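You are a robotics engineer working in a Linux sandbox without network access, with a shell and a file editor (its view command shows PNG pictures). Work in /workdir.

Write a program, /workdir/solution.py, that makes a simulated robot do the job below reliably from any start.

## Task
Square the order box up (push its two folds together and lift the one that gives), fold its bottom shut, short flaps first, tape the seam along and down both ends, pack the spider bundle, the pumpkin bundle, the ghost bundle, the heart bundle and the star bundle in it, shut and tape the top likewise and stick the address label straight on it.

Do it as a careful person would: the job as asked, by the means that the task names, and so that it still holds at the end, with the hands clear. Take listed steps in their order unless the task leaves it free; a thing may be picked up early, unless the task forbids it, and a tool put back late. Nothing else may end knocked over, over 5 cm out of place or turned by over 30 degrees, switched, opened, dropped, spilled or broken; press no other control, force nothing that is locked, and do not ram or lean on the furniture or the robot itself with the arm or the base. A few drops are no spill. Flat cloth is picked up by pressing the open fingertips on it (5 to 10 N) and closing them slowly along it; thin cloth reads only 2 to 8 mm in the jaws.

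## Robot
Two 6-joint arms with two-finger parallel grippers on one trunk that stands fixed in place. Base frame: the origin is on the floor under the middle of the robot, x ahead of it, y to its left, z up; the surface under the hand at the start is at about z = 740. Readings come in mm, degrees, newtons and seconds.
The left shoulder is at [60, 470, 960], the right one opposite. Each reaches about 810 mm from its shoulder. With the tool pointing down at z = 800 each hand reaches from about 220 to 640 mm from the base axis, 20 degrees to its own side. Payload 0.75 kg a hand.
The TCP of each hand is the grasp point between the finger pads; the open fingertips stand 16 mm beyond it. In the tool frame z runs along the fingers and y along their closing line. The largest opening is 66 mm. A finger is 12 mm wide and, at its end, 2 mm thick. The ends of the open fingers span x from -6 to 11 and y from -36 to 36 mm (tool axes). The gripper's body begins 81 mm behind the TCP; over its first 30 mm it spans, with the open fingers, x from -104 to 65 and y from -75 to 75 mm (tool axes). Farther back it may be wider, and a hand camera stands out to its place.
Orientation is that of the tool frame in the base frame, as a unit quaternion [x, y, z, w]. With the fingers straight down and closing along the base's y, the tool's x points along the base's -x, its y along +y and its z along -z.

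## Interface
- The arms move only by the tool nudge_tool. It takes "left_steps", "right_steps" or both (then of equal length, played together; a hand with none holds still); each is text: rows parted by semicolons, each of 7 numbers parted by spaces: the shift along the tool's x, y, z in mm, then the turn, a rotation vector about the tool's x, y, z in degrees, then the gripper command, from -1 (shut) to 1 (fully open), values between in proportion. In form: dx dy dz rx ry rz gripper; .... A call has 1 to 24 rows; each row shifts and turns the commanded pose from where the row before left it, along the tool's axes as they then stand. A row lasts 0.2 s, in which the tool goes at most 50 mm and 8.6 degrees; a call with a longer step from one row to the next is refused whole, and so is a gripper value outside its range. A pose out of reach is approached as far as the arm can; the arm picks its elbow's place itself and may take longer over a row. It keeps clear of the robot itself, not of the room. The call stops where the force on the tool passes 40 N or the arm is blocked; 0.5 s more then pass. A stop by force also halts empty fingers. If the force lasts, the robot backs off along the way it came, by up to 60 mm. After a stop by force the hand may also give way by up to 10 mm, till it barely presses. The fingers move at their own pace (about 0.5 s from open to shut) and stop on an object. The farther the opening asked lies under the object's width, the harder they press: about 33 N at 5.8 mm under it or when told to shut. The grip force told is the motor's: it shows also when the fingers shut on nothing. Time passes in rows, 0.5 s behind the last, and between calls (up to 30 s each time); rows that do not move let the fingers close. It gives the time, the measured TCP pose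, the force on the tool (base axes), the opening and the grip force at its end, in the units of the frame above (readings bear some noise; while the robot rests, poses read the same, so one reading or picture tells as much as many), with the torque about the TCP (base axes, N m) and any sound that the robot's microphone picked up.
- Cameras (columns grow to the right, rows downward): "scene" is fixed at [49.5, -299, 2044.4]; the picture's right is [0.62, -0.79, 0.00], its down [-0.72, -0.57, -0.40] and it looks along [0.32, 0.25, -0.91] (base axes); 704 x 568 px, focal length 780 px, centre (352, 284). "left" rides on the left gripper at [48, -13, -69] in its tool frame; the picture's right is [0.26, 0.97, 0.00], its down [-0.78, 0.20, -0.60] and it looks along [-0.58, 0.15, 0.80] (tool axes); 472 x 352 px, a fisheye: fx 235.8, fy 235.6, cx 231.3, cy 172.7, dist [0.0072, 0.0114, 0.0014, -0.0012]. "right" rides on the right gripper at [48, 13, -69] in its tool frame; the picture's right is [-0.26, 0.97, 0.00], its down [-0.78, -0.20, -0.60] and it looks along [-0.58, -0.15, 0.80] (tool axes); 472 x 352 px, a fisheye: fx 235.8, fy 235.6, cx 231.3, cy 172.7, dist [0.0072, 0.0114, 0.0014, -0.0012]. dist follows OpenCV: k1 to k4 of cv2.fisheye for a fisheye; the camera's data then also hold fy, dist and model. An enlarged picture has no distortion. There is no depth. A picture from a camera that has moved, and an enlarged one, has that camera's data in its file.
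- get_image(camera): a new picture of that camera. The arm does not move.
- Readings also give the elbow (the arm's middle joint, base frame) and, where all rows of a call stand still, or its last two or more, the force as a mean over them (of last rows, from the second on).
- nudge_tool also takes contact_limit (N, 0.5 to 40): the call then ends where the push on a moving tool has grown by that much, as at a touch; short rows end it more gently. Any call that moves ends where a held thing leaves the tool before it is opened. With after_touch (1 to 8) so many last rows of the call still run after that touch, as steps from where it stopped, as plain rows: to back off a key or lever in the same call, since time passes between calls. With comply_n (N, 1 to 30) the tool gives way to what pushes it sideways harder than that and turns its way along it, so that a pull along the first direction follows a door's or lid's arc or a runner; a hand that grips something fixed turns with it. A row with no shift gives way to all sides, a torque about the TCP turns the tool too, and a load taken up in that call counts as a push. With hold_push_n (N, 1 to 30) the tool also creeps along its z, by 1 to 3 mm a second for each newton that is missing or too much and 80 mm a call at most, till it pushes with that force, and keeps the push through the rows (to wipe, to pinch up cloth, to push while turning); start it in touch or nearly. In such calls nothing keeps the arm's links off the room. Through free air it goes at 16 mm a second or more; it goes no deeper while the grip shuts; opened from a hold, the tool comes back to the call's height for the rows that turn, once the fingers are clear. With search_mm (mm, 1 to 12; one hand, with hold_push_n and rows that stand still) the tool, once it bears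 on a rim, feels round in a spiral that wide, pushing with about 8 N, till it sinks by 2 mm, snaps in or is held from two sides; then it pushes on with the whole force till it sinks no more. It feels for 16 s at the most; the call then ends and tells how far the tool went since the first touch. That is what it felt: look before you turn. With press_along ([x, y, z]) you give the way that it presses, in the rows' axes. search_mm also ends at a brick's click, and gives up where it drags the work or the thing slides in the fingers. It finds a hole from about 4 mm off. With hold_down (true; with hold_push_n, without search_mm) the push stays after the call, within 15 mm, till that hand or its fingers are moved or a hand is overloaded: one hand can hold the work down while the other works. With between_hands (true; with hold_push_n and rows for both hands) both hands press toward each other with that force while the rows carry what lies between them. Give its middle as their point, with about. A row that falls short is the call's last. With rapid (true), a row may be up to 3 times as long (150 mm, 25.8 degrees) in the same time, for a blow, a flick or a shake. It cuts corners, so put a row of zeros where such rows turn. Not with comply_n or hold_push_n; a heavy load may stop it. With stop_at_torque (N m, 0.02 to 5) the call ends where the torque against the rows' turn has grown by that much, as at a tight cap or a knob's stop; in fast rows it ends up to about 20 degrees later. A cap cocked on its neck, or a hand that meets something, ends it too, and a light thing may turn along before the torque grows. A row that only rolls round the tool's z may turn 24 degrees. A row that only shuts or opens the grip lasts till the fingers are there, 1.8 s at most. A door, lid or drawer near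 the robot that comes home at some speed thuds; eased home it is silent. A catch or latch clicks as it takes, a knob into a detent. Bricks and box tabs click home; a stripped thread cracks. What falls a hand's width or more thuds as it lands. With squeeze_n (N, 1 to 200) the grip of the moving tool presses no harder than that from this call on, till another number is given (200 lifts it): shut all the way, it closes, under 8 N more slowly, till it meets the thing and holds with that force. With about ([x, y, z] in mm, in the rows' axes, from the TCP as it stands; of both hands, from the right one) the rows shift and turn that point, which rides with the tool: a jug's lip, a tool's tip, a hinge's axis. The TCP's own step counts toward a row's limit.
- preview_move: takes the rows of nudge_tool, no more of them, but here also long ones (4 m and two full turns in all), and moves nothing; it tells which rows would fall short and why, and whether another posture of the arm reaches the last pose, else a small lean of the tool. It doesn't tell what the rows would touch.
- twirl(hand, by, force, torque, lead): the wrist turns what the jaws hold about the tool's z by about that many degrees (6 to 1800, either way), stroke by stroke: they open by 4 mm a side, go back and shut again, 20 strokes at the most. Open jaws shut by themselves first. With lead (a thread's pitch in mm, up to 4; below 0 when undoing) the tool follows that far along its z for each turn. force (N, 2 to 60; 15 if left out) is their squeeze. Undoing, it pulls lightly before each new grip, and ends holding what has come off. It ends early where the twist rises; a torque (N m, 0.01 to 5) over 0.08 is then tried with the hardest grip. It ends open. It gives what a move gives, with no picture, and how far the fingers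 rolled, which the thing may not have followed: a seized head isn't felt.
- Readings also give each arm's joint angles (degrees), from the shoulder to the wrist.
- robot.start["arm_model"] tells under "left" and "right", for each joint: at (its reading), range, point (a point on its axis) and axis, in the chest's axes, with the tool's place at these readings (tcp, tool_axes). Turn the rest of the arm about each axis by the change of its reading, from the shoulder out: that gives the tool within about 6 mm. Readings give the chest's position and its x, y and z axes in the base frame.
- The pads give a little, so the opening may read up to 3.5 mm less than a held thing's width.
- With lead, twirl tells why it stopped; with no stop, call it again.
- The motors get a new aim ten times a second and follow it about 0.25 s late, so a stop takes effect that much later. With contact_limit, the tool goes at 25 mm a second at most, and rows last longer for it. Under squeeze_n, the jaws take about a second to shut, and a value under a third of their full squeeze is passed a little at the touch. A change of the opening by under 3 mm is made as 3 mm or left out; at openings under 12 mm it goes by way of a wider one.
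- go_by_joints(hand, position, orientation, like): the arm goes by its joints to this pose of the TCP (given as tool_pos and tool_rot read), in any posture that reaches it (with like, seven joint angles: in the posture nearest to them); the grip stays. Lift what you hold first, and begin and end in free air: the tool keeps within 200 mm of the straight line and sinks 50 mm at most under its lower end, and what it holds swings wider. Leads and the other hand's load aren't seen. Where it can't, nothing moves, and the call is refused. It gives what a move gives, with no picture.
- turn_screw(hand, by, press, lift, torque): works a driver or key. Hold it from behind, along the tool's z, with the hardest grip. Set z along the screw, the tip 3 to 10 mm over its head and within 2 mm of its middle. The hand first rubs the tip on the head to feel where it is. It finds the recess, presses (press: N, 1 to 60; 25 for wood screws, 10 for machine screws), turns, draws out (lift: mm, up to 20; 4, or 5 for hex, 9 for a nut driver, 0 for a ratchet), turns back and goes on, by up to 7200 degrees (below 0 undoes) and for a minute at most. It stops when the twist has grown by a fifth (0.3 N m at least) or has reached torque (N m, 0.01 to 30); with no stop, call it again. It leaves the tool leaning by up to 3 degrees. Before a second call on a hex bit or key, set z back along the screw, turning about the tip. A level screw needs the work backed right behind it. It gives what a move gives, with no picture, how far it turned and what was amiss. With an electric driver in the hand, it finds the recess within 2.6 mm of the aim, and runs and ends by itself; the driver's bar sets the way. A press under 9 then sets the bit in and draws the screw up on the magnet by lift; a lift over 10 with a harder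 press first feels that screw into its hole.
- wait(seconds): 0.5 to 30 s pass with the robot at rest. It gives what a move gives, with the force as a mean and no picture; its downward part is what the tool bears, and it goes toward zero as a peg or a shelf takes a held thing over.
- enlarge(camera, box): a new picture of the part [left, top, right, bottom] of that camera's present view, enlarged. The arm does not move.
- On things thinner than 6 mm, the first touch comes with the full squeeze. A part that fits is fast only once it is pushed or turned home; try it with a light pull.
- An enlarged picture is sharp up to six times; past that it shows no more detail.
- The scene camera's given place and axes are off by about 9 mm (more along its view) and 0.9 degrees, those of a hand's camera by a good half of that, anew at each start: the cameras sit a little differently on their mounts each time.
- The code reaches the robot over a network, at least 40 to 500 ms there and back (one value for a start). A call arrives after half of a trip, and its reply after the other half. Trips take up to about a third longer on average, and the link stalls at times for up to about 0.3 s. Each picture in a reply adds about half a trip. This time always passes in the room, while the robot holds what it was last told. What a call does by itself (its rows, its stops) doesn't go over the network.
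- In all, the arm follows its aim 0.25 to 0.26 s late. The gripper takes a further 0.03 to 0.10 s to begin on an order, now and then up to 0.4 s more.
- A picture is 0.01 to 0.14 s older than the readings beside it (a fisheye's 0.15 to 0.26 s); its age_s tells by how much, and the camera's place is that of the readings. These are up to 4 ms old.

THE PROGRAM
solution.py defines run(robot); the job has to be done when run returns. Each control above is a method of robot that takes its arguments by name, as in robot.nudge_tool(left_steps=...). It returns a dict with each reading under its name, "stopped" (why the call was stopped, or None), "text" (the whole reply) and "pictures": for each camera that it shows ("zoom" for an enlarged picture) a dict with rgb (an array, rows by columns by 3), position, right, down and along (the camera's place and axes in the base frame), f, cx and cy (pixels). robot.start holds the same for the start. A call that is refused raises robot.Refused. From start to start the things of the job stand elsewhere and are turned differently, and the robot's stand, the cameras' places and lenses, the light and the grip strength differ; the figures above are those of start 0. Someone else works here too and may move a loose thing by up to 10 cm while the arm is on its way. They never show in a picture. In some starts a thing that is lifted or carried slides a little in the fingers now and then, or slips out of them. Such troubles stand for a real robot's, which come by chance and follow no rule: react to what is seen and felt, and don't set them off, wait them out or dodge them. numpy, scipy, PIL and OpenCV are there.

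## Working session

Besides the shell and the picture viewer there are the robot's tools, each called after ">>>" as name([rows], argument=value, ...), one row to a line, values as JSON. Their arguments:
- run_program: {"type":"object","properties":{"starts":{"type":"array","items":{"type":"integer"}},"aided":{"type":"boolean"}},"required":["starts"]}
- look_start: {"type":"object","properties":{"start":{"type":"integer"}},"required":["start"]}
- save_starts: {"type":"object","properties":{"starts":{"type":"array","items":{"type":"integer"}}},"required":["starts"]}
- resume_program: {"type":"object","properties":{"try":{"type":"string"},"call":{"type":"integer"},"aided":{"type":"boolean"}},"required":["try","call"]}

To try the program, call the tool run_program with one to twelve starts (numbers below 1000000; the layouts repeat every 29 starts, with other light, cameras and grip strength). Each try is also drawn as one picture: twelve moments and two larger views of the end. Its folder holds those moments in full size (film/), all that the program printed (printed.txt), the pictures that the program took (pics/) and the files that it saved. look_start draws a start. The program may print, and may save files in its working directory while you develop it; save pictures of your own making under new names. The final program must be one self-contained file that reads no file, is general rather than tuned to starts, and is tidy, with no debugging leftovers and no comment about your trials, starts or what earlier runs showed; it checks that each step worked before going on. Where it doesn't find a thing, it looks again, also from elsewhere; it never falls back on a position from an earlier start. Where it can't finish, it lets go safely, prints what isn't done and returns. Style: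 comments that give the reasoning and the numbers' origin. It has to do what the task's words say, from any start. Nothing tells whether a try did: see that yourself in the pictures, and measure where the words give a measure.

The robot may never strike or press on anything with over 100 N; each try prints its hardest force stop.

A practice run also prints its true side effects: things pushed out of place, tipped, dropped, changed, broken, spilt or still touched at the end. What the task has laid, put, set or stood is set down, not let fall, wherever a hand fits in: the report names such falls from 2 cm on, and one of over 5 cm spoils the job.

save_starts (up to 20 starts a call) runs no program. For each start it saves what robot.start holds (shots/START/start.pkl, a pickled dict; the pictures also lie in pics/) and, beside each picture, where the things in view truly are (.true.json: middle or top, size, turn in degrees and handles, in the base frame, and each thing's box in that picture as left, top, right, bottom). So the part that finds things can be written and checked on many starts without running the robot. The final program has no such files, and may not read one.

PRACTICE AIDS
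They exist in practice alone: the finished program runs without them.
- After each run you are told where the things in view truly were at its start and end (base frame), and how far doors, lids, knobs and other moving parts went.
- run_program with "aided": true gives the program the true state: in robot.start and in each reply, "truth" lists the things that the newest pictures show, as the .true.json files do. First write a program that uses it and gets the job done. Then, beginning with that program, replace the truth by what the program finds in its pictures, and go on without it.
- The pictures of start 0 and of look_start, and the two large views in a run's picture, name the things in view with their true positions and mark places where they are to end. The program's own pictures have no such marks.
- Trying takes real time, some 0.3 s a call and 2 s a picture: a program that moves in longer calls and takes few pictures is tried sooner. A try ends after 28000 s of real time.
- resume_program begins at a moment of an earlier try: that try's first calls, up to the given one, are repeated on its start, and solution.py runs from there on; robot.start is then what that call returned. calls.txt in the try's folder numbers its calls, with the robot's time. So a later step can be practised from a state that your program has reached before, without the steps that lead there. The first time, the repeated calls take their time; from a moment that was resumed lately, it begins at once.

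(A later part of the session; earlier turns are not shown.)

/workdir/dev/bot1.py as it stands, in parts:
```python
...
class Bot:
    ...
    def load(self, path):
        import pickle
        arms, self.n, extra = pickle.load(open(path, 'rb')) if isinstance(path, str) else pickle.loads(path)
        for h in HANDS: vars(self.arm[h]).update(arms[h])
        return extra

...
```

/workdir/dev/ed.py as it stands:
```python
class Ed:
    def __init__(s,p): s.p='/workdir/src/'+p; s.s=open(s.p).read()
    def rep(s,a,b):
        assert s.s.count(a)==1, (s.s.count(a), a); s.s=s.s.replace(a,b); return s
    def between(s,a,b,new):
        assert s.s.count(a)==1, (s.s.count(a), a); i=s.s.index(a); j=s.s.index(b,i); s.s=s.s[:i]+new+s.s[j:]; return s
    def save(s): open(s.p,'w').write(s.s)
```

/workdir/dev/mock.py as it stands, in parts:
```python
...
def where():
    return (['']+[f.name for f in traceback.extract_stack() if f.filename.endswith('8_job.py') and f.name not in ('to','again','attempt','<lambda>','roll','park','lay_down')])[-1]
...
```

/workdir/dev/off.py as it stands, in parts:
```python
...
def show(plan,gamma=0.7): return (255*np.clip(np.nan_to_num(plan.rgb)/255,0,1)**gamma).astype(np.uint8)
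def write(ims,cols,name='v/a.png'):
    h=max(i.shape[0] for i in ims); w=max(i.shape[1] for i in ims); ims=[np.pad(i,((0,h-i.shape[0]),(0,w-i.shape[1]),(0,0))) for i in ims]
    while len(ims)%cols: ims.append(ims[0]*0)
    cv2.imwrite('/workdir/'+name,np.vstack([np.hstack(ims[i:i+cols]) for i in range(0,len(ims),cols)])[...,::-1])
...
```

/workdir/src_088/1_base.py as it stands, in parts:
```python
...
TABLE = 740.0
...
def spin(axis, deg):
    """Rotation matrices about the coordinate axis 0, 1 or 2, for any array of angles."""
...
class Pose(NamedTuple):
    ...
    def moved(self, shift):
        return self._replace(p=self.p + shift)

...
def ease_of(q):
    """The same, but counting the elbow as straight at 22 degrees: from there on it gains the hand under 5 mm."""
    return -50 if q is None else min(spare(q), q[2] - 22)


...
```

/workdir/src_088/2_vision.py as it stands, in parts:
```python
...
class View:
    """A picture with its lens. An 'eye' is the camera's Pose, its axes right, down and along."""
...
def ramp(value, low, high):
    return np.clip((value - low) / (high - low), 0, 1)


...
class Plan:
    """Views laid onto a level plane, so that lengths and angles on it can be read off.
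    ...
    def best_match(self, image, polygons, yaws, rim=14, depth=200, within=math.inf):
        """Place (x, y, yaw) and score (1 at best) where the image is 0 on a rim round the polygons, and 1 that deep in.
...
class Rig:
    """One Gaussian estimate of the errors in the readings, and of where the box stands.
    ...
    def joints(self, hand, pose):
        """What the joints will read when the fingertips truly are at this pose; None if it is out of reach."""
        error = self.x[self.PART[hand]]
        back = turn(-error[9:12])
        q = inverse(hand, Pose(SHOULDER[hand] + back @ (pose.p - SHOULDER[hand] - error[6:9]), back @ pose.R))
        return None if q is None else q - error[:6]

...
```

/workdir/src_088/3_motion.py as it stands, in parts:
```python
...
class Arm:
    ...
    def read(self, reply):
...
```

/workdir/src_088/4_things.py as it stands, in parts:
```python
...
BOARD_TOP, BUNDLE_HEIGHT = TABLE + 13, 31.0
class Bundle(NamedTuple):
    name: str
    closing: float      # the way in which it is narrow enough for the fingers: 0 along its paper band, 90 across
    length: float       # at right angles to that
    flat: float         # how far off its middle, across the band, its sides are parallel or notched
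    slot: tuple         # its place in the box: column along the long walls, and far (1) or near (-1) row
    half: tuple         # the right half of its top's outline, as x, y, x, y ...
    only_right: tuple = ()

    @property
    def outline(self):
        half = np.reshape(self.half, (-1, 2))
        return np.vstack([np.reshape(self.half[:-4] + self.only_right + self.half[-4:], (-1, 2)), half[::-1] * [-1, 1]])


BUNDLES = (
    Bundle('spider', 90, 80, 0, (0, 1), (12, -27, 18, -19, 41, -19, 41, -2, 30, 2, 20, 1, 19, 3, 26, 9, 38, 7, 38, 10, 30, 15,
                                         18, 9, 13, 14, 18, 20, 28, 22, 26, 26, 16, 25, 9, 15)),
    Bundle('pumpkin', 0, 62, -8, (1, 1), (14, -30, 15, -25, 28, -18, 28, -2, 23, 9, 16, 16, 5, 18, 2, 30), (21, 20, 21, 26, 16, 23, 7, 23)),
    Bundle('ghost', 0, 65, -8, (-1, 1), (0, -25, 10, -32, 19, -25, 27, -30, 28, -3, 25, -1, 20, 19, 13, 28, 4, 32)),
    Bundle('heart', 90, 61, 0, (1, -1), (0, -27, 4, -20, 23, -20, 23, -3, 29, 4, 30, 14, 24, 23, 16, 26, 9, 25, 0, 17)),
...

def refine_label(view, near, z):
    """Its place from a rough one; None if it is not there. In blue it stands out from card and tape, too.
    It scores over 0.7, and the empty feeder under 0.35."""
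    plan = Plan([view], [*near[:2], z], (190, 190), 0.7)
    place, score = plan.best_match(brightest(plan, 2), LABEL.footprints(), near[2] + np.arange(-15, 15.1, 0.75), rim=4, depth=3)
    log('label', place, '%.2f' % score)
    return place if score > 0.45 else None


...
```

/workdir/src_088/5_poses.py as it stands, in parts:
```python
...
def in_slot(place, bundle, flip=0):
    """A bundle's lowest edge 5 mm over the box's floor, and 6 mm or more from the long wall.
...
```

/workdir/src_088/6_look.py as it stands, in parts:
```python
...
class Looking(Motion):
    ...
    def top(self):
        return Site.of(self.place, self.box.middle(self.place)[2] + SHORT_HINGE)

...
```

```bash
cd /workdir; grep -n "PACKING_LEAN" -B2 -A42 src/5_poses.py | sed -n 1,90p; sed -n 1,304p src/3_motion.py; cat runs/088_start217/pics/179_left.json; cat dev/mock_more.py
```

```text
194-# The hand is 169 mm broad across its two cameras and the box 150. So it goes in with its closing line along the box,
195-# leaning so far toward the small camera that the large one stays above the flaps. It takes a bundle leaning alike.
196:PACKING_LEAN, GRIP_DEPTH = 24, 13
197-
198-
199-def at_bundle(site, lean, tilt=0, depth=GRIP_DEPTH):
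200-    """Fingers that close along u on a bundle whose top is at the site. The wrist leans toward e, and tilts toward u.
201-    The tips go past the site so far that the middle of what the leaning pads touch is at it."""
202-    R = turn(tilt * site.e) @ frame(leaning((site.e, lean)), x=site.e)
203-    return Pose(site.at(0, -depth / 2 * sin(lean) / cos(lean) - 2, -depth), R, OPEN)
204-
205-
206:def on_bundle(bundle, place, z, flip, lean=PACKING_LEAN, **how):
207-    """The same for a bundle at its place, where it gives the best hold; flip (0 or 180) turns the hand round."""
208-    return at_bundle(Site.of(place + [0, 0, bundle.closing + flip], z), lean, **how).moved(bundle.flat * heading(place[2] + 90))
209-
210-
211-def in_slot(place, bundle, flip=0):
212-    """A bundle's lowest edge 5 mm over the box's floor, and 6 mm or more from the long wall.
213-    At the ends the hand tilts, for its rail to clear the short wall."""
214-    column, row = bundle.slot
215-    tilt = 21 * column * row
216-    middle = Site.of(place, 0).at(62 * column, row * min(35, HALF_WIDE - 6 - bundle.length / 2), 0)
217-    return on_bundle(bundle, np.r_[middle[:2], place[2] + 90 + 90 * row - bundle.closing - flip],
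218-                     TABLE + 2 * CARD + 5 + BUNDLE_HEIGHT + 26 * abs(sin(tilt)), flip, tilt=tilt).but(gap=0)
219-
220-
221-def watching(target):
222-    """The left camera on a target, from where the hand is out of the right one's way."""
223-    p = np.array([330, 270, 1000.0])
224-    return Pose(p, frame(unit(target - p) + 0.3 * Z, x=Z), OPEN)
225-
226-
227-def by_short_flaps(top, up=0, bent=True):
228-    """Fingers on both short flaps, to carry the open box. The left hand leans out toward its far-off arm, and bends
229-    its flap that way once it has it."""
230-    upright = astride_short_flaps(top, 0, 48 + up)
231-    left = astride_short_flaps(top, 25, 48)['left'].moved(up * Z)
232-    return {**upright, 'left': left if bent else left.but(p=upright['left'].p - 6 * top.u)}
233-
234-
235-def pinching(label, u, up, gap=0, askew=0):
236-    """Fingers over and under a label, u from its middle along its length, if it lies by so much askew in them.
237-    They slope by 25 degrees, which lifts the rail off what is below."""
238-    return Pose(label.at(u, 0, up), spin(2, -askew) @ frame(label.u * cos(25) - Z * sin(25), y=Z), gap)
239-
240-
241-def label_site(top):
242-    """As the leaflet shows it: along the seam and beside it. The right hand brings it from the right."""
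243-    return Site(top.at(0, 37, 1.5 * CARD), -top.u, -top.e)
244-
245-
246-def on_label(label, u, e, up=0, force=0):
247-    """The shut left fingers, leaning so far that only their slick side rubs on the label."""
248-    return Pose(label.at(u, e, 2 + up), frame(leaning((label.u, 35)), y=label.u), 0, -force * Z)
# ---------------------------------------------------------------- moving

# The joints are soft. From comparing commands with readings: each stays behind its command by a dead band
# (degrees), sags under the arm's weight (degrees), and gives way to a load by its stiffness (N m / rad).
DEAD_BAND = np.array([0.13, 0.92, 0.5, 0.2, 0.2, 0.35])
SAG = np.array([0.0, 0.85, 0.3, 0.0, 0.1, 0.0])
STIFFNESS = np.array([150.0, 265.0, 170.0, 70.0, 40.0, 12.0])
# Corners of a finger (tool axes, from the tip of its pad), to tell where it shows in its own camera.
FINGER_HULL = np.array([[x, y, z] for z, xs, back in ((1, (-7, 7), 4), (-46, (-9, 24), 22), (-64, (-10, 31), 42), (-101, (-12, 42), 50))
                        for x in xs for y in (-1, back)], float)
# A hand camera's place, and the middle of what it sees past the fingers (tool axes, from the fingertips).
CAMERA = {hand: (np.array([48, -13 * side, -85]), unit([-0.4, 0.1 * side, 0.9])) for hand, side in SIDE.items()}


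class Row(NamedTuple):
    """One step of an arm: the pose meant, its joint readings, the lead over friction, and the pose commanded."""
    aim: Pose
    joints: np.ndarray
    lead: np.ndarray
    command: Pose


class Arm:
    def __init__(self, hand, rig, reply):
        self.hand, self.rig = hand, rig
        self.carry(None)
        self.read(reply)
        self.restart(self.width)

    def carry(self, load, way_back=None, contact=ZERO):
        """Balls round what the hand holds, the poses that would lay it down again, and the point that it pushes with.
        Balls and point are in the tool's axes, from the fingertips."""
        self.load, self.way_back, self.contact = load, way_back, contact

    def read(self, reply):
        R = Rotation.from_quat(reply[self.hand + '_tool_rot']).as_matrix()
        q = np.delete(np.array(reply[self.hand + '_joint angles'], float), 2)
        # The pose is told more finely than the joints.
        fine = inverse(self.hand, Pose(reply[self.hand + '_tool_pos'] + TIP * R[:, 2], R))
        self.q = fine if fine is not None and np.abs(fine - q).max() < 0.3 else q
        self.width = reply[self.hand + '_width']
        self.force = np.array(reply[self.hand + '_wrist_force'], float)

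    def restart(self, gap, sag=SAG):
        """Take the command, which is never told, to be what holds the arm where it is."""
        self.sag = SAG.copy()
        self.row = Row(self.pose.but(gap=gap), self.q, np.zeros(6), forward(self.hand, self.q - sag))

    @property
    def pose(self):
        return self.rig.tool(self.hand, self.q)

    @property
    def point(self):
        """Where the point is that it pushes with."""
        return self.pose.p + self.pose.R @ self.contact

    @property
    def aim(self):
        """The last pose asked for, by the newest estimate of the rig."""
        return self.rig.tool(self.hand, self.row.joints).but(gap=self.row.aim.gap, push=self.row.aim.push)

    def balls(self, q=None, gap=None, bare=False):
        return balls(self.hand, (self.q if q is None else q) + self.rig.x[Rig.PART[self.hand][:6]],
                     self.row.aim.gap if gap is None else gap, None if bare else self.load)

    def reaches(self, *poses, degrees=5):
        joints = [self.rig.joints(self.hand, pose) for pose in poses]
        return all(spare(q) > degrees for q in joints) and (np.abs(np.diff(joints, axis=0)) < 120).all()

    def posture(self, pose):
        """The joint readings for a pose. Where the arm falls a little short, the hand leans about its contact."""
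        for deg in range(16):
            leaned = [pose.R @ turn(deg * heading(way)) for way in range(0, 360 if deg else 1, 20)]
            postures = [self.rig.joints(self.hand, Pose(pose.p + (pose.R - R) @ self.contact, R)) for R in leaned]
            q = max(postures, key=ease_of)
            if spare(q) > 2:
                lean_log(self.hand, deg, pose)
                return q
        raise OutOfReach(f'the {self.hand} hand cannot get to {pose.p.round()}')

    def gets_to(self, pose):
        try:
            return self.posture(pose) is not None
        except OutOfReach:
            return False

    def row_to(self, aim, last, q=None):
        """Command beyond the aim by the dead band, against the sag, and by what the push will bend the arm."""
        q = self.posture(aim) if q is None else q
        if np.abs(q - last.joints).max() > 90:
            raise OutOfReach(f'the {self.hand} hand cannot turn on to {aim.p.round()}')
        lead = np.clip(last.lead + 8 * (q - last.joints), -DEAD_BAND, DEAD_BAND)
        _, _, p, R = links(self.hand, q + 0.01 * np.eye(7, 6))
        point = p + R @ self.contact
        torque = (point[:6] - point[6]) @ aim.push / 1000 / math.radians(0.01)
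        return Row(aim, q, lead, forward(self.hand, q + lead - self.sag + np.degrees(torque / STIFFNESS)))

    def learn(self):
        """After a move through free air, what is left between aim and reading is sag. Over 10 N, something is in the way."""
        lag = self.pose.p - self.aim.p
        if self.force @ lag < 10 * norm(lag):
            self.sag = self.sag + 0.8 * (self.q - self.row.joints)
        if np.abs(self.sag - SAG).max() > 3.5:
            self.restart(self.row.aim.gap)


class Stopped(Trouble):
    """The robot ended a call early, by force or because something left the fingers."""


class Motion:
    """Both arms, moved in true coordinates."""

    def __init__(self, robot, rig):
        self.robot, self.rig = robot, rig
        self.arm = {hand: Arm(hand, rig, robot.start) for hand in HANDS}
        self.overview = View('scene', robot.start['pictures']['scene'])
        self.random = np.random.default_rng(0)
        self.heard = ''

    def call(self, name, **arguments):
        try:
            reply = getattr(self.robot, name)(**arguments)
        except self.robot.Refused as refusal:
            for arm in self.arm.values():
                arm.restart(arm.row.aim.gap)
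            raise Trouble(f'a call was refused: {refusal}') from refusal
        self.heard += reply.get('heard') or ''
        if 'left_tool_pos' in reply:
            for arm in self.arm.values():
                arm.read(reply)
        return reply

    def go(self, mm=25, deg=6, rest=0, touching=False, **paths):
        """Move one hand or both in straight lines through a pose or a list of poses, by so many mm and degrees a row."""
        paths = {hand: [path] if isinstance(path, Pose) else path for hand, path in paths.items()}
        rows = {hand: [self.arm[hand].row._replace(aim=self.arm[hand].aim)] for hand in paths}
        for goals in zip(*paths.values()):
            starts = [rows[hand][-1].aim for hand in paths]
            # A push grows by 5 N a row at the most.
            n = max(max(a.steps_to(b, mm, deg), math.ceil(norm(b.push - a.push) / 5)) for a, b in zip(starts, goals))
            for hand, a, b in zip(paths, starts, goals):
                for k in range(1, n + 1):
                    rows[hand].append(self.arm[hand].row_to(a.toward(b, k / n), rows[hand][-1]))
        self.play({hand: path[1:] + path[-1:] * rest for hand, path in rows.items()}, touching)

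    def play(self, paths, touching):
        """Send rows, split where a step would pass the robot's limits of 50 mm and 8.6 degrees."""
        steps, last = [], {hand: self.arm[hand].row for hand in paths}
        for rows in zip(*paths.values()):
            n = max(last[hand].command.steps_to(row.command, 45, 8.4) for hand, row in zip(paths, rows))
            steps += [{hand: row._replace(command=last[hand].command.toward(row.command, k / n))
                       for hand, row in zip(paths, rows)} for k in range(1, n + 1)]
            last = steps[-1]
        for first in range(0, len(steps), 24):
            text = {hand: [] for hand in paths}
            for step in steps[first:first + 24]:
                for hand, row in step.items():
                    a, b = self.arm[hand].row.command, row.command
                    shift = a.R.T @ (b.p - a.p - TIP * (b.R[:, 2] - a.R[:, 2]))
                    grip = np.clip(2 * row.aim.gap / OPEN - 1, -1, 1)
                    text[hand].append(' '.join(f'{v:.3f}' for v in (*shift, *turn_of(a.R.T @ b.R), grip)))
                    self.arm[hand].row = row
            reply = self.call('nudge_tool', **{hand + '_steps': '; '.join(rows) for hand, rows in text.items()})
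            if reply['stopped']:
                # A stop sets the commands of both arms to where they are.
                for arm in self.arm.values():
                    arm.restart(arm.row.aim.gap, sag=0)
                raise Stopped(reply['stopped'])
        if not touching:
            for hand in paths:
                self.arm[hand].learn()

    def settle(self, *hands, mm=1.5):
        """Take up what the last move through free air has left over. A joint that went too far backs off and comes
        again from the same side: turning it round would bring in its friction twice, and that is not known so well."""
        for _ in range(3):
            paths = {}
            for arm in (self.arm[hand] for hand in hands):
                if norm(arm.pose.p - arm.aim.p) > mm:
                    row, need = arm.row._replace(aim=arm.aim), arm.row.joints - arm.q
                    over = (row.lead * need < 0) & (np.abs(row.lead) > 0.7 * DEAD_BAND)
                    row = row._replace(lead=np.where(over, row.lead, np.clip(row.lead + 8 * need, -DEAD_BAND, DEAD_BAND)))
                    back = arm.row_to(row.aim, row, row.joints - 0.3 * over * np.sign(row.lead))
                    paths[arm.hand] = [back, back, *[arm.row_to(row.aim, back, row.joints)] * 2]
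            if paths:
                self.play(paths, False)

    def feel_down(self, **poses):
        """From these poses, lower the hands by small steps until each bears on something. Friction alone shows as 3 N."""
        for _ in range(9):
            self.go(mm=4, touching=True, **poses)
            poses = {hand: pose.moved(-2.5 * Z) for hand, pose in poses.items() if self.arm[hand].force[2] < 8}
            if not poses:
                return
        raise Trouble('the fingers meet nothing')

    def lag(self, *hands):
        """How far these hands are from their aims, at the most."""
        return max(norm(self.arm[hand].pose.p - self.arm[hand].aim.p) for hand in hands)

    def grip(self, **gaps):
        """Open or shut, and give the fingers their half second and the 0.4 s by which they may start late."""
        self.go(rest=3, touching=True, **{hand: self.arm[hand].aim.but(gap=gap) for hand, gap in gaps.items()})

    def clearances(self, hand, q, things, gap=None):
        """For each posture, the gaps from the arm to each of the things and, last, to the other arm."""
        middles, radii = self.arm[hand].balls(q, gap)
        others, other_radii = self.arm['right' if hand == 'left' else 'left'].balls()
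        between = (norm(middles[..., None, :] - others) - other_radii).min(-1, keepdims=True) - 15
        return (np.concatenate([things.distances(middles), between], axis=-1) - radii[:, None])[..., :-3, :].min(-2)

    def route(self, hand, goal, things, gap):
        """Joint postures from here to the goal that keep clear of the things: straight, else by one or two random stops."""
        start = self.arm[hand].row.joints
        ends = self.clearances(hand, np.array([start, goal]), things, gap)

        def line(a, b):
            return np.linspace(a, b, int(np.abs((b - a) / [2, 2, 2.5, 4, 4, 5]).max()) + 2)[1:]

        def clear(path, margin):
            """The margin is kept to each thing, but near the ends no more than these have to it."""
            away = [np.abs((path - end) * [1, 1, 1, 0.4, 0.5, 0.2]).max(1, keepdims=True) for end in (start, goal)]
            need = np.minimum(margin, np.minimum(ends[0] - 3 + away[0], ends[1] - 3 + away[1]))
            return (self.clearances(hand, path, things, gap) > need).all()

        def by(*stops):
            points = [start, *stops, goal]
            return np.vstack([line(a, b) for a, b in zip(points, points[1:])])

        def stop(near, scale):
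            raised = near + scale * (self.random.normal(size=6) * [15, 10, 12, 20, 15, 20] + [0, -12, -8, 0, 0, 0])
            return np.clip(raised, RANGE[:, 0] + 5, RANGE[:, 1] - 5)

        if clear(by(), 25):
            return by()
        for scale, margin in ((0.4, 25), (0.7, 25), (1, 25), (1.5, 25), (0.5, 12), (1, 12), (2, 12), (0.7, 3), (1.5, 3)):
            tries = [by(stop(start + (goal - start) * self.random.random(), scale)) for _ in range(25)]
            tries += [by(stop(start, scale), stop(goal, scale)) for _ in range(25)]
            for path in sorted(tries, key=len):
                if clear(path, margin):
                    if margin < 25: log('  margin', margin)
                    return path
        raise OutOfReach(f'the {hand} hand finds no free way')

    def travel(self, hand, pose, things, pace=2):
        """Go to a pose by the joints, round the things. The path has a posture every 2 degrees; pace of them make a row."""
        arm = self.arm[hand]
        gap = arm.row.aim.gap if pose.gap is None else pose.gap
        rows = [arm.row]
        for q in self.route(hand, arm.posture(pose), things, max(gap, arm.row.aim.gap))[::-pace][::-1]:
            rows.append(arm.row_to(self.rig.tool(hand, q).but(gap=gap), rows[-1], q))
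        self.play({hand: rows[1:] + rows[-1:]}, False)

    def vantage(self, hand, target, distance, things, wish=None, steep=40):
        """A free pose whose camera looks down on the target, at least so steeply.

        Of many drawn by lot it takes the one nearest to the wished wrist angles, else to the present posture.
        """
        camera, sight = CAMERA[hand]
        found = []
        for R in Rotation.random(3000, random_state=1).as_matrix():
            if (R @ sight)[2] < -sin(steep) and R[2, 2] < -0.3:
                pose = Pose(target - R @ (camera + distance * sight), R, OPEN)
                q = self.rig.joints(hand, pose)
                if spare(q) > 8:
                    cost = norm((q - self.arm[hand].q) * [2, 2, 2, 1, 1, 0.6]) if wish is None else norm(q[3:] - wish)
                    found.append((cost, q, pose))
        for _, q, pose in sorted(found, key=lambda item: item[0]):
            if self.clearances(hand, q, things, OPEN).min() > 30:
                return pose
        raise OutOfReach(f'the {hand} hand finds no place to look at {target.round()} from')

    def view(self, camera, around=None, masked=HANDS, bare=False):
        """A picture, with the robot's parts masked out and, unless bare, what it carries.
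        Around a point, the scene camera's is enlarged to 520 mm."""
        if camera == 'scene' and around is not None:
            whole = self.overview
            middle = whole.pixels(around, self.rig.eye(whole))
            half = 260 * whole.focal[0] / norm(around - whole.told.p) * np.array([1, 0.81])
            middle = np.clip(middle, half, whole.free.shape[::-1] - half)
            reply = self.call('enlarge', camera=camera, box=[round(v) for v in (*(middle - half), *(middle + half))])
        else:
            reply = self.call('get_image', camera=camera)
        view = View(camera, next(iter(reply['pictures'].values())))
        if camera != 'scene':
            arm = self.arm[camera]
            view.joints, read = arm.q, forward(camera, arm.q)
            view.play = 0.06 * norm(arm.aim.push)       # under a push the links flex beyond what the motors tell
            for side in (-1, 1):
                corners = (FINGER_HULL + [0, arm.width / 2, 0]) * [1, side, 1]
                edges = corners[:, None, None] + (corners[None, :, None] - corners[:, None, None]) * np.linspace(0, 1, 6)[:, None]
                view.hide(read.p + edges.reshape(-1, 3) @ read.R.T, 13)
            if arm.load is not None:
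                view.hide_balls(read.p + arm.load[:, :3] @ read.R.T, arm.load[:, 3] + 8)
            view.free[view.rays(np.stack(np.indices(view.free.shape)[::-1], axis=-1)) @ view.told.R[:, 2] < cos(58)] = 0
        view.eye = self.rig.eye(view)
        for hand in set(masked) - {camera}:
            middles, radii = self.arm[hand].balls(bare=bare)
            view.hide_balls(middles, radii + 14)
        return view


{"position": [317.2, 85.4, 1058.1], "right": [-0.2074, 0.2577, -0.9437], "down": [0.905, 0.4168, -0.0851], "along": [0.3714, -0.8717, -0.3196], "f": 235.8, "cx": 231.3, "cy": 172.7, "fy": 235.6, "dist": [0.0072, 0.0114, 0.0014, -0.0012], "model": "fisheye", "age_s": 0.23}def _loc(self):
    self.park(*HANDS)
    for b in self.unpacked: self.bundles[b]=self.true_bundles[b.name],BOARD_TOP+BUNDLE_HEIGHT
Job.locate_bundles=_loc
class _F: good=True
fit_box=lambda *a,**k: _F
Job.tape_at=lambda self,views,spots: np.full(len(spots),0.0 if STEP==5 else 1.0)
_open=Job.open_folds
def _of(self,*a):
    try: _open(self,*a)
    except Trouble as e:
        if 'did not give' not in str(e): raise
        self.box.shear=25; self.go(right=self.arm['right'].aim.moved(80*Z))
Job.open_folds=_of
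Job.again=lambda self,step,*a,**k: step()
Job.find_box=lambda *a: None
def _bo(self): raise
Job.back_off=_bo
Job.seek=lambda self,name,*a: self.place
Job.see_label=lambda self: 0.0
_lr=Job.lead_roller
def _l(self,*a):
    r=_lr(self,*a); self.heard='rip'; return r
Job.lead_roller=_l
```

View /workdir/v/a.png

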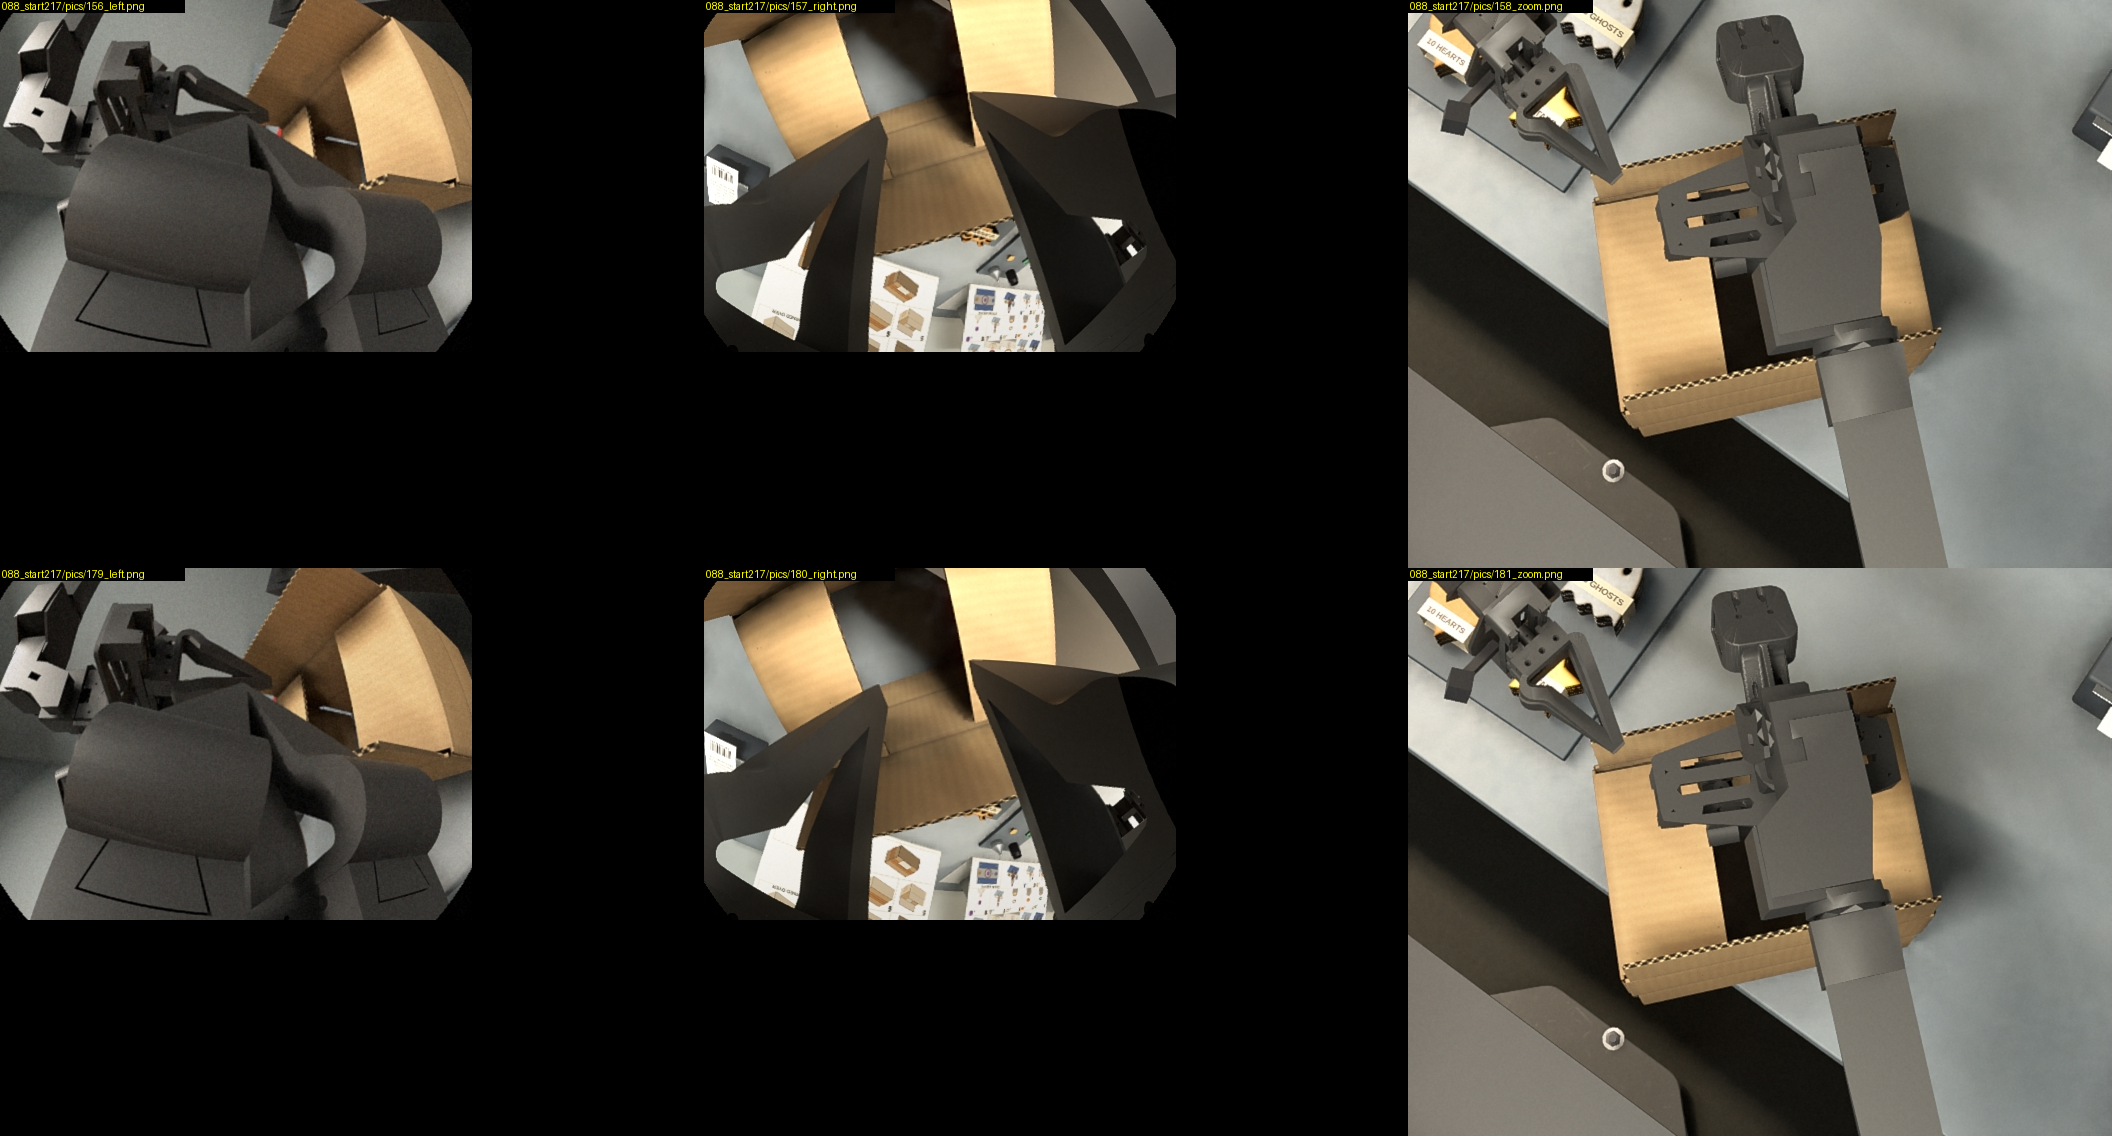

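```bash
cd /workdir; grep -n "^RANGE" -A3 src/1_base.py; grep -n "^def inverse" -A45 src/1_base.py; sed -n 133,151p src/4_things.py; cat > dev/u3.py <<'EOF'
exec(open('/workdir/dev/off.py').read())
rig=Rig()
# true box middle is the middle of one long wall; "inside top" is the box's middle
place=np.array([360,-242,-72.])
for b in BUNDLES:
    print(b.name)
    for up in (190,160,110,70,40,15,0):
        p=in_slot(place,b).moved(up*Z); q=rig.joints('right',p); print('  ',up,p.p,q,None if q is None else round(ease_of(q),1))
EOF
python3 dev/u3.py | tail -24; grep -n "approach(" src/*.py | cut -c1-170; sed -n 1,36p src/4_things.py
```

```text
171:RANGE = np.array([[-175, 175], [-104, 70], [2, 178], [-175, 175], [6, 126], [-175, 175]], float)
172-TOOL_AXES = spin(1, 90)
173-OPEN = 66.0
174-
191:def inverse(hand, pose):
192-    """The joint angles for a pose, or None where the arm is too short (5 mm are kept in hand)."""
193-    s, upper, offset = -SIDE[hand], norm(UPPER_ARM), yaw_of(UPPER_ARM[[2, 0]])
194-    w = pose.p - HAND * pose.R[:, 2] - SHOULDER[hand]
195-    d = norm(w)
196-    if not 120 < d < upper + FOREARM - 5:
197-        return None
198-    q1 = math.degrees(math.acos(w[2] / d) - math.acos((upper ** 2 + d * d - FOREARM ** 2) / (2 * upper * d))) - offset
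199-    q2 = 180 + offset - math.degrees(math.acos((upper ** 2 + FOREARM ** 2 - d * d) / (2 * upper * FOREARM)))
200-    M = (spin(2, yaw_of(w)) @ spin(1, q1 + q2 - 90)).T @ pose.R @ TOOL_AXES.T
201-    return np.array([s * yaw_of(w), q1, q2, s * yaw_of([-M[2, 0], M[1, 0]]),
202-                     math.degrees(math.acos(np.clip(M[0, 0], -1, 1))), s * yaw_of([M[0, 2], M[0, 1]])])
203-
204-
205-def spare(q):
206-    """Degrees to the nearest end of a joint's range."""
207-    return -math.inf if q is None else float(np.minimum(q - RANGE[:, 0], RANGE[:, 1] - q).min())
208-
209-
210-def ease_of(q):
211-    """The same, but counting the elbow as straight at 22 degrees: from there on it gains the hand under 5 mm."""
212-    return -50 if q is None else min(spare(q), q[2] - 22)
213-
214-
215-# The hand as balls (x, y, z, radius; tool axes, from the fingertips), after the spans in its description:
216-# a finger (y from its pad), then the rail, the fisheye camera, the second camera, motor and wrist.
217-FINGER_BALLS = np.array([[0, 1, -5, 6], [2, 5, -18, 9], [5, 10, -34, 12], [7, 16, -52, 17], [9, 18, -76, 20]], float)
218-BODY_BALLS = np.array([[0, y, -119, 23] for y in (-53, -26, 0, 26, 53)]
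219-                      + [[46, 0, -94, 25], [-45, 0, -145, 18], [-86, 0, -132, 26], [0, 0, -155, 40], [0, 0, -212, 40]], float)
220-
221-
222-def balls(hand, q, gap, load=None):
223-    """Middles and radii of balls that cover the arm, its hand and what that holds."""
224-    elbow, wrist, p, R = links(hand, q)
225-    finger = FINGER_BALLS + [0, gap / 2, 0, 0]
226-    tool = np.vstack([finger, finger * [1, -1, 1, 1], BODY_BALLS] + ([] if load is None else [load]))
227-    t = np.linspace(0.14, 1, 7)[:, None]
228-    arm = [a[..., None, :] + (b - a)[..., None, :] * t for a, b in ((wrist, elbow), (elbow, SHOULDER[hand]))]
229-    middles = np.concatenate([p[..., None, :] + tool[:, :3] @ np.swapaxes(R, -1, -2), *arm], axis=-2)
230-    return middles, np.r_[tool[:, 3], [38] * 7, [52] * 7]
231-
232-


def refine_bundle(views, bundle, near, z, least=0.19, screen=None):
    """Its place from a rough one; None if it is not there. The white ghost on the bright table scores as little as 0.24."""
    plan = Plan(views, [*near[:2], z], (190, 190), 0.7, screen)
    image = bundle_on_dark(plan) if z > TABLE + BUNDLE_HEIGHT + 8 else bundle_on_table(plan)
    place, score = plan.best_match(image, [bundle.outline], near[2] + np.arange(-20, 21, 2), rim=4, depth=4, within=40)
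    log('refine', bundle.name, place, '%.2f' % score)
    return place if score > least else None


def find_table_edge(views):
    """The x at which the table begins: the gap before it is darker all along."""
    plan = Plan(views, [240, 0, TABLE], (240, 1000), 3)
    shade = np.log(plan.rgb.mean(-1) + 8)
    steps = np.nan_to_num(np.clip(shade[:, 3:] - shade[:, :-3], -0.3, 0.3)).sum(0)
    return plan.point(np.flatnonzero(steps > 0.6 * steps.max())[-1] + 0.5, 0)[0]


ghost
   190 [ 386.4 -168.2  969.3] [ 38.1  -0.7 111.7  15.2  39.9  15.5] 33.9
   160 [ 386.4 -168.2  939.3] [ 38.1   1.6 115.1  17.3  34.4  12.8] 28.4
   110 [ 386.4 -168.2  889.3] [ 38.1   6.7 119.6  23.   25.4   6.2] 19.4
   70 [ 386.4 -168.2  849.3] [ 38.1  11.8 122.1  31.7  18.6  -3.1] 12.6
   40 [ 386.4 -168.2  819.3] [ 38.1  16.2 123.2  43.2  14.2 -15.1] 8.2
   15 [ 386.4 -168.2  794.3] [ 38.1  20.2 123.8  58.7  11.3 -31. ] 5.3
   0 [ 386.4 -168.2  779.3] [ 38.1  22.7 123.9  71.1  10.2 -43.7] 4.2
heart
   190 [ 341.2 -313.3  969.3] [  36.2   15.1   90.5  -10.9  103.9 -157.1] 17.9
   160 [ 341.2 -313.3  939.3] [  36.2   16.9   93.9  -10.7   98.9 -156.1] 18.9
   110 [ 341.2 -313.3  889.3] [  36.2   20.8   98.3  -10.6   90.7 -154.6] 20.4
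   70 [ 341.2 -313.3  849.3] [  36.2   24.8  100.6  -10.6   84.5 -153.4] 21.6
   40 [ 341.2 -313.3  819.3] [  36.2   28.3  101.7  -10.8   80.  -152.6] 22.4
   15 [ 341.2 -313.3  794.3] [  36.2   31.4  102.2  -10.9   76.5 -151.9] 23.1
   0 [ 341.2 -313.3  779.3] [  36.2   33.3  102.3  -11.    74.5 -151.5] 23.5
star
   190 [ 296.2 -197.5  969.3] [  34.2   12.9   93.7   25.4   92.5 -171.5] 3.5
   160 [ 296.2 -197.5  939.3] [  34.2   14.8   97.    25.4   87.7 -173.7] 1.3
   110 [ 296.2 -197.5  889.3] [  34.2   18.9  101.3   25.8   80.1 -177.4] -2.4
   70 [ 296.2 -197.5  849.3] [ 34.2  23.  103.7  26.4  74.3 179.7] -4.7
   40 [ 296.2 -197.5  819.3] [ 34.2  26.6 104.8  27.1  70.2 177.5] -2.5
   15 [ 296.2 -197.5  794.3] [ 34.2  29.8 105.3  27.7  66.9 175.7] -0.7
   0 [ 296.2 -197.5  779.3] [ 34.2  31.8 105.4  28.2  65.  174.6] 0.4
src/6_look.py:84:    def approach(self, poses, *cameras, **doubts):
src/8_job.py:144:        self.approach(lambda: {hand: at_fold(self.flat, hand, 15, 100) for hand in HANDS})
src/8_job.py:176:        self.approach(lambda: {'left': at_fold(self.flat, 'left', 15, 100),
src/8_job.py:234:        self.approach(lambda: {'right': held(-35).moved(30 * Z).but(gap=54)})
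src/8_job.py:271:        self.approach(lambda: {hand: pose.but(gap=50) for hand, pose in astride_short_flaps(self.top, 12, 115).items()}, shear=3)
src/8_job.py:301:        self.approach(lambda: {hand: pose.moved(45 * Z) for hand, pose in tips(begin, 32).items()})
src/8_job.py:319:        self.approach(lambda: {'left': over_long_flap(self.top, 'left', 0, 50), 'right': between_short_flaps(self.top, 85, 33)})
src/8_job.py:505:        self.approach(lambda: {'left': across_seam(self.top, 110)}, flaps=(5, 1, 5, 1))
src/8_job.py:578:        self.approach(lambda: at_corners(Site.of(self.place, z + 60), slope, out=50), flaps=2)
src/8_job.py:644:            self.approach(lambda: at_flaps(60, gap=56))
src/8_job.py:786:        self.approach(lambda: {'right': in_slot(self.place, bundle, flip).moved(190 * Z)}, 'left')
src/8_job.py:849:        self.approach(lambda: {'right': pinching(label_site(self.top), -10, 110), 'left': on_label(label_site(self.top), 110, 0, 60)})
# ---------------------------------------------------------------- the things on the table

def block(low, high):
    low, high = np.array(low, float), np.array(high, float)
    return (low + high) / 2, np.eye(3), (high - low) / 2


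def standing(x, y, size, turns=(0,)):
    """Cuboids on the table, about (x, y) in a thing's own axes. Several turned ones make a drum."""
    return [(np.array([x, y, TABLE + size[2] / 2]), spin(2, deg), np.array(size) / 2) for deg in turns]


# Sizes as measured in the pictures, each in the thing's own level axes.
FLAT_BOX = Solids.of(standing(HALF_WIDE, 0, (370, 240, 12)))
OPEN_BOX = Solids.of(standing(0, 0, (235, 165, 170)))
BOARD = Solids.of(standing(0, 0, (190, 280, 13)))
BUNDLE_ZONE = Solids.of(standing(0, 0, (160, 256, 44)))
# The gun lies on its side, x from the handle to the roller. It is placed by the middle of its handle.
HANDLE = Solids.of([block((-60, -11, TABLE + 14), (60, 11, TABLE + 44))])
HUB = Solids.of(standing(129, 25.5, (72, 30, 57), (0, 45, 90, 135)))
GUN = HANDLE.plus(Solids.of(standing(129, 25.5, (100, 42, 58), (0, 45, 90, 135)) + standing(205, -20, (85, 55, 58))
                            + standing(65, 15, (50, 50, 58))))
# From the handle's middle: the roller, the orange parts (roll, roller and the tape between them), and balls round all.
ROLLER, ROLLER_RADIUS = np.array([235.0, -33.5, 0.0]), 12.0
TAPE = Solids.of([([129.5, 26.5, 0], spin(2, deg), (53, 10.5, 24)) for deg in np.arange(0, 180, 22.5)]
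                 + [(ROLLER, spin(2, deg), (11.5, 5, 24)) for deg in (0, 45, 90, 135)] + [([202.7, 2.7, 0], spin(2, -61.7), (47, 0.5, 24))])
GUN_BALLS = np.array([[-45, 0, 0, 20], [0, 0, 0, 20], [45, 0, 0, 24], [129, 25.5, 0, 61], [190, -10, 0, 45], [225, -25, 0, 38]], float)
# The label lies on its feeder, x along it from the end that overhangs.
LABEL_HEIGHT = TABLE + 75
LABEL = Solids.of([block((-50, -31, LABEL_HEIGHT - 0.4), (50, 31, LABEL_HEIGHT + 0.4))])
HELD_LABEL = Solids.of([block((-14, -31, -0.4), (86, 31, 0.4))])       # from the fingertips that pinch it
FEEDER = Solids.of(standing(33, 0, (118, 120, 75)))

BOARD_TOP, BUNDLE_HEIGHT = TABLE + 13, 31.0
```

```bash
cd /workdir; python3 - <<'EOF'
exec(open('/workdir/dev/ed.py').read())
Ed('4_things.py').rep("""    only_right: tuple = ()

    @property
""","""    only_right: tuple = ()
    on_edge: bool = False

    def stood_up(self):
        \"\"\"As it may land when it slips: some 50 mm high, with its black side on top. It is then gripped by its faces.\"\"\"
        return self._replace(closing=0, flat=0, half=(15, -26, 15, 26), only_right=(), on_edge=True)

    @property
""").rep("""BOARD_TOP, BUNDLE_HEIGHT = TABLE + 13, 31.0
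""","""BOARD_TOP, BUNDLE_HEIGHT = TABLE + 13, 31.0
ON_EDGE = 12.0      # how much higher than that the side of a standing bundle is, on average
""").rep("""def refine_label(view""","""def bundle_on_edge(plan):
    \"\"\"The cut side is darker than any shadow on the board. The paper band across it, 17 mm wide, is bridged.\"\"\"
    dark = 1 - ramp(np.nan_to_num(plan.rgb[..., 2], nan=255), 30, 55)
    bridged = cv2.morphologyEx(dark, cv2.MORPH_CLOSE, cv2.getStructuringElement(cv2.MORPH_ELLIPSE, (int(24 / plan.mm) | 1,) * 2))
    return np.where(np.isnan(plan.rgb[..., 2]), np.nan, bridged)


def refine_label(view""").save()
EOF
cat > dev/u4.py <<'EOF'
exec(open('/workdir/dev/off.py').read())
def vw(f):
    d=json.load(open(f[:-4]+'.json')); d['rgb']=cv2.imread(f)[...,::-1]
    return View('scene' if 'zoom' in f or 'scene' in f else 'left',d)
ims=[]
for run,true,z0,names in ((216,(336,135),TABLE,'484_zoom 485_zoom 487_left 490_left 493_left 497_left'),(220,(291,189),BOARD_TOP,'581_zoom 582_zoom 584_left 587_left 590_left 593_left')):
    for n in names.split():
        v=vw(f'runs/088_start{run}/pics/{n}.png')
        plan=Plan([v],[*true,z0+BUNDLE_HEIGHT+ON_EDGE],(190,190),0.7)
        im=bundle_on_edge(plan); b=BUNDLES[1].stood_up()
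        place,score=plan.best_match(im,[b.outline],range(0,180,4),rim=6,within=50)
        print(run,n,place,'%.2f'%score, np.nanpercentile(plan.rgb[100:170,100:170,2],(5,25,50,75)))
        s=show(plan).copy(); P=(b.outline@spin(2,place[2])[:2,:2].T+place[:2]-plan.origin[:2])/plan.mm
        cv2.polylines(s,[P.round().astype(np.int32)],True,(255,0,0),1)
        ims.append(np.vstack([s,np.repeat((255*np.nan_to_num(im,nan=0.5)).astype(np.uint8)[...,None],3,-1)]))
write(ims,6)
EOF
python3 dev/u4.py
```

```text
216 484_zoom [336.9 133.8  56. ] 0.54 [10.1 17.3 50.5 90.9]
216 485_zoom [336.9 133.8  56. ] 0.55 [10.1 18.2 50.  92.4]
216 487_left [352.3 118.4 104. ] 0.63 [ 16.9  36.   82.5 100.3]
216 490_left [357.9 105.1 108. ] 0.58 [23.9 63.6 83.  97.5]
216 493_left [340.4 125.4  92. ] 0.69 [  9.7  18.   56.8 117.9]
216 497_left [345.3 112.8 100. ] 0.58 [11.3 29.6 75.7 90. ]
220 581_zoom [292.6 168.2 152. ] 0.80 [ 11.8  46.2 100.7 131.3]
220 582_zoom [292.6 168.2 152. ] 0.81 [ 13.4  37.3 112.1 153.3]
220 584_left [303.1 173.1 148. ] 0.76 [ 12.7  55.5 142.1 169.4]
220 587_left [311.5 178.7 160. ] 0.51 [ 18.8  73.1 122.7 138.6]
220 590_left [283.5 238.2 168. ] 0.30 [14.3 24.6 42.7 45.2]
220 593_left [305.2 176.6 144. ] 0.57 [ 11.5  27.9  67.8 152.4]
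```

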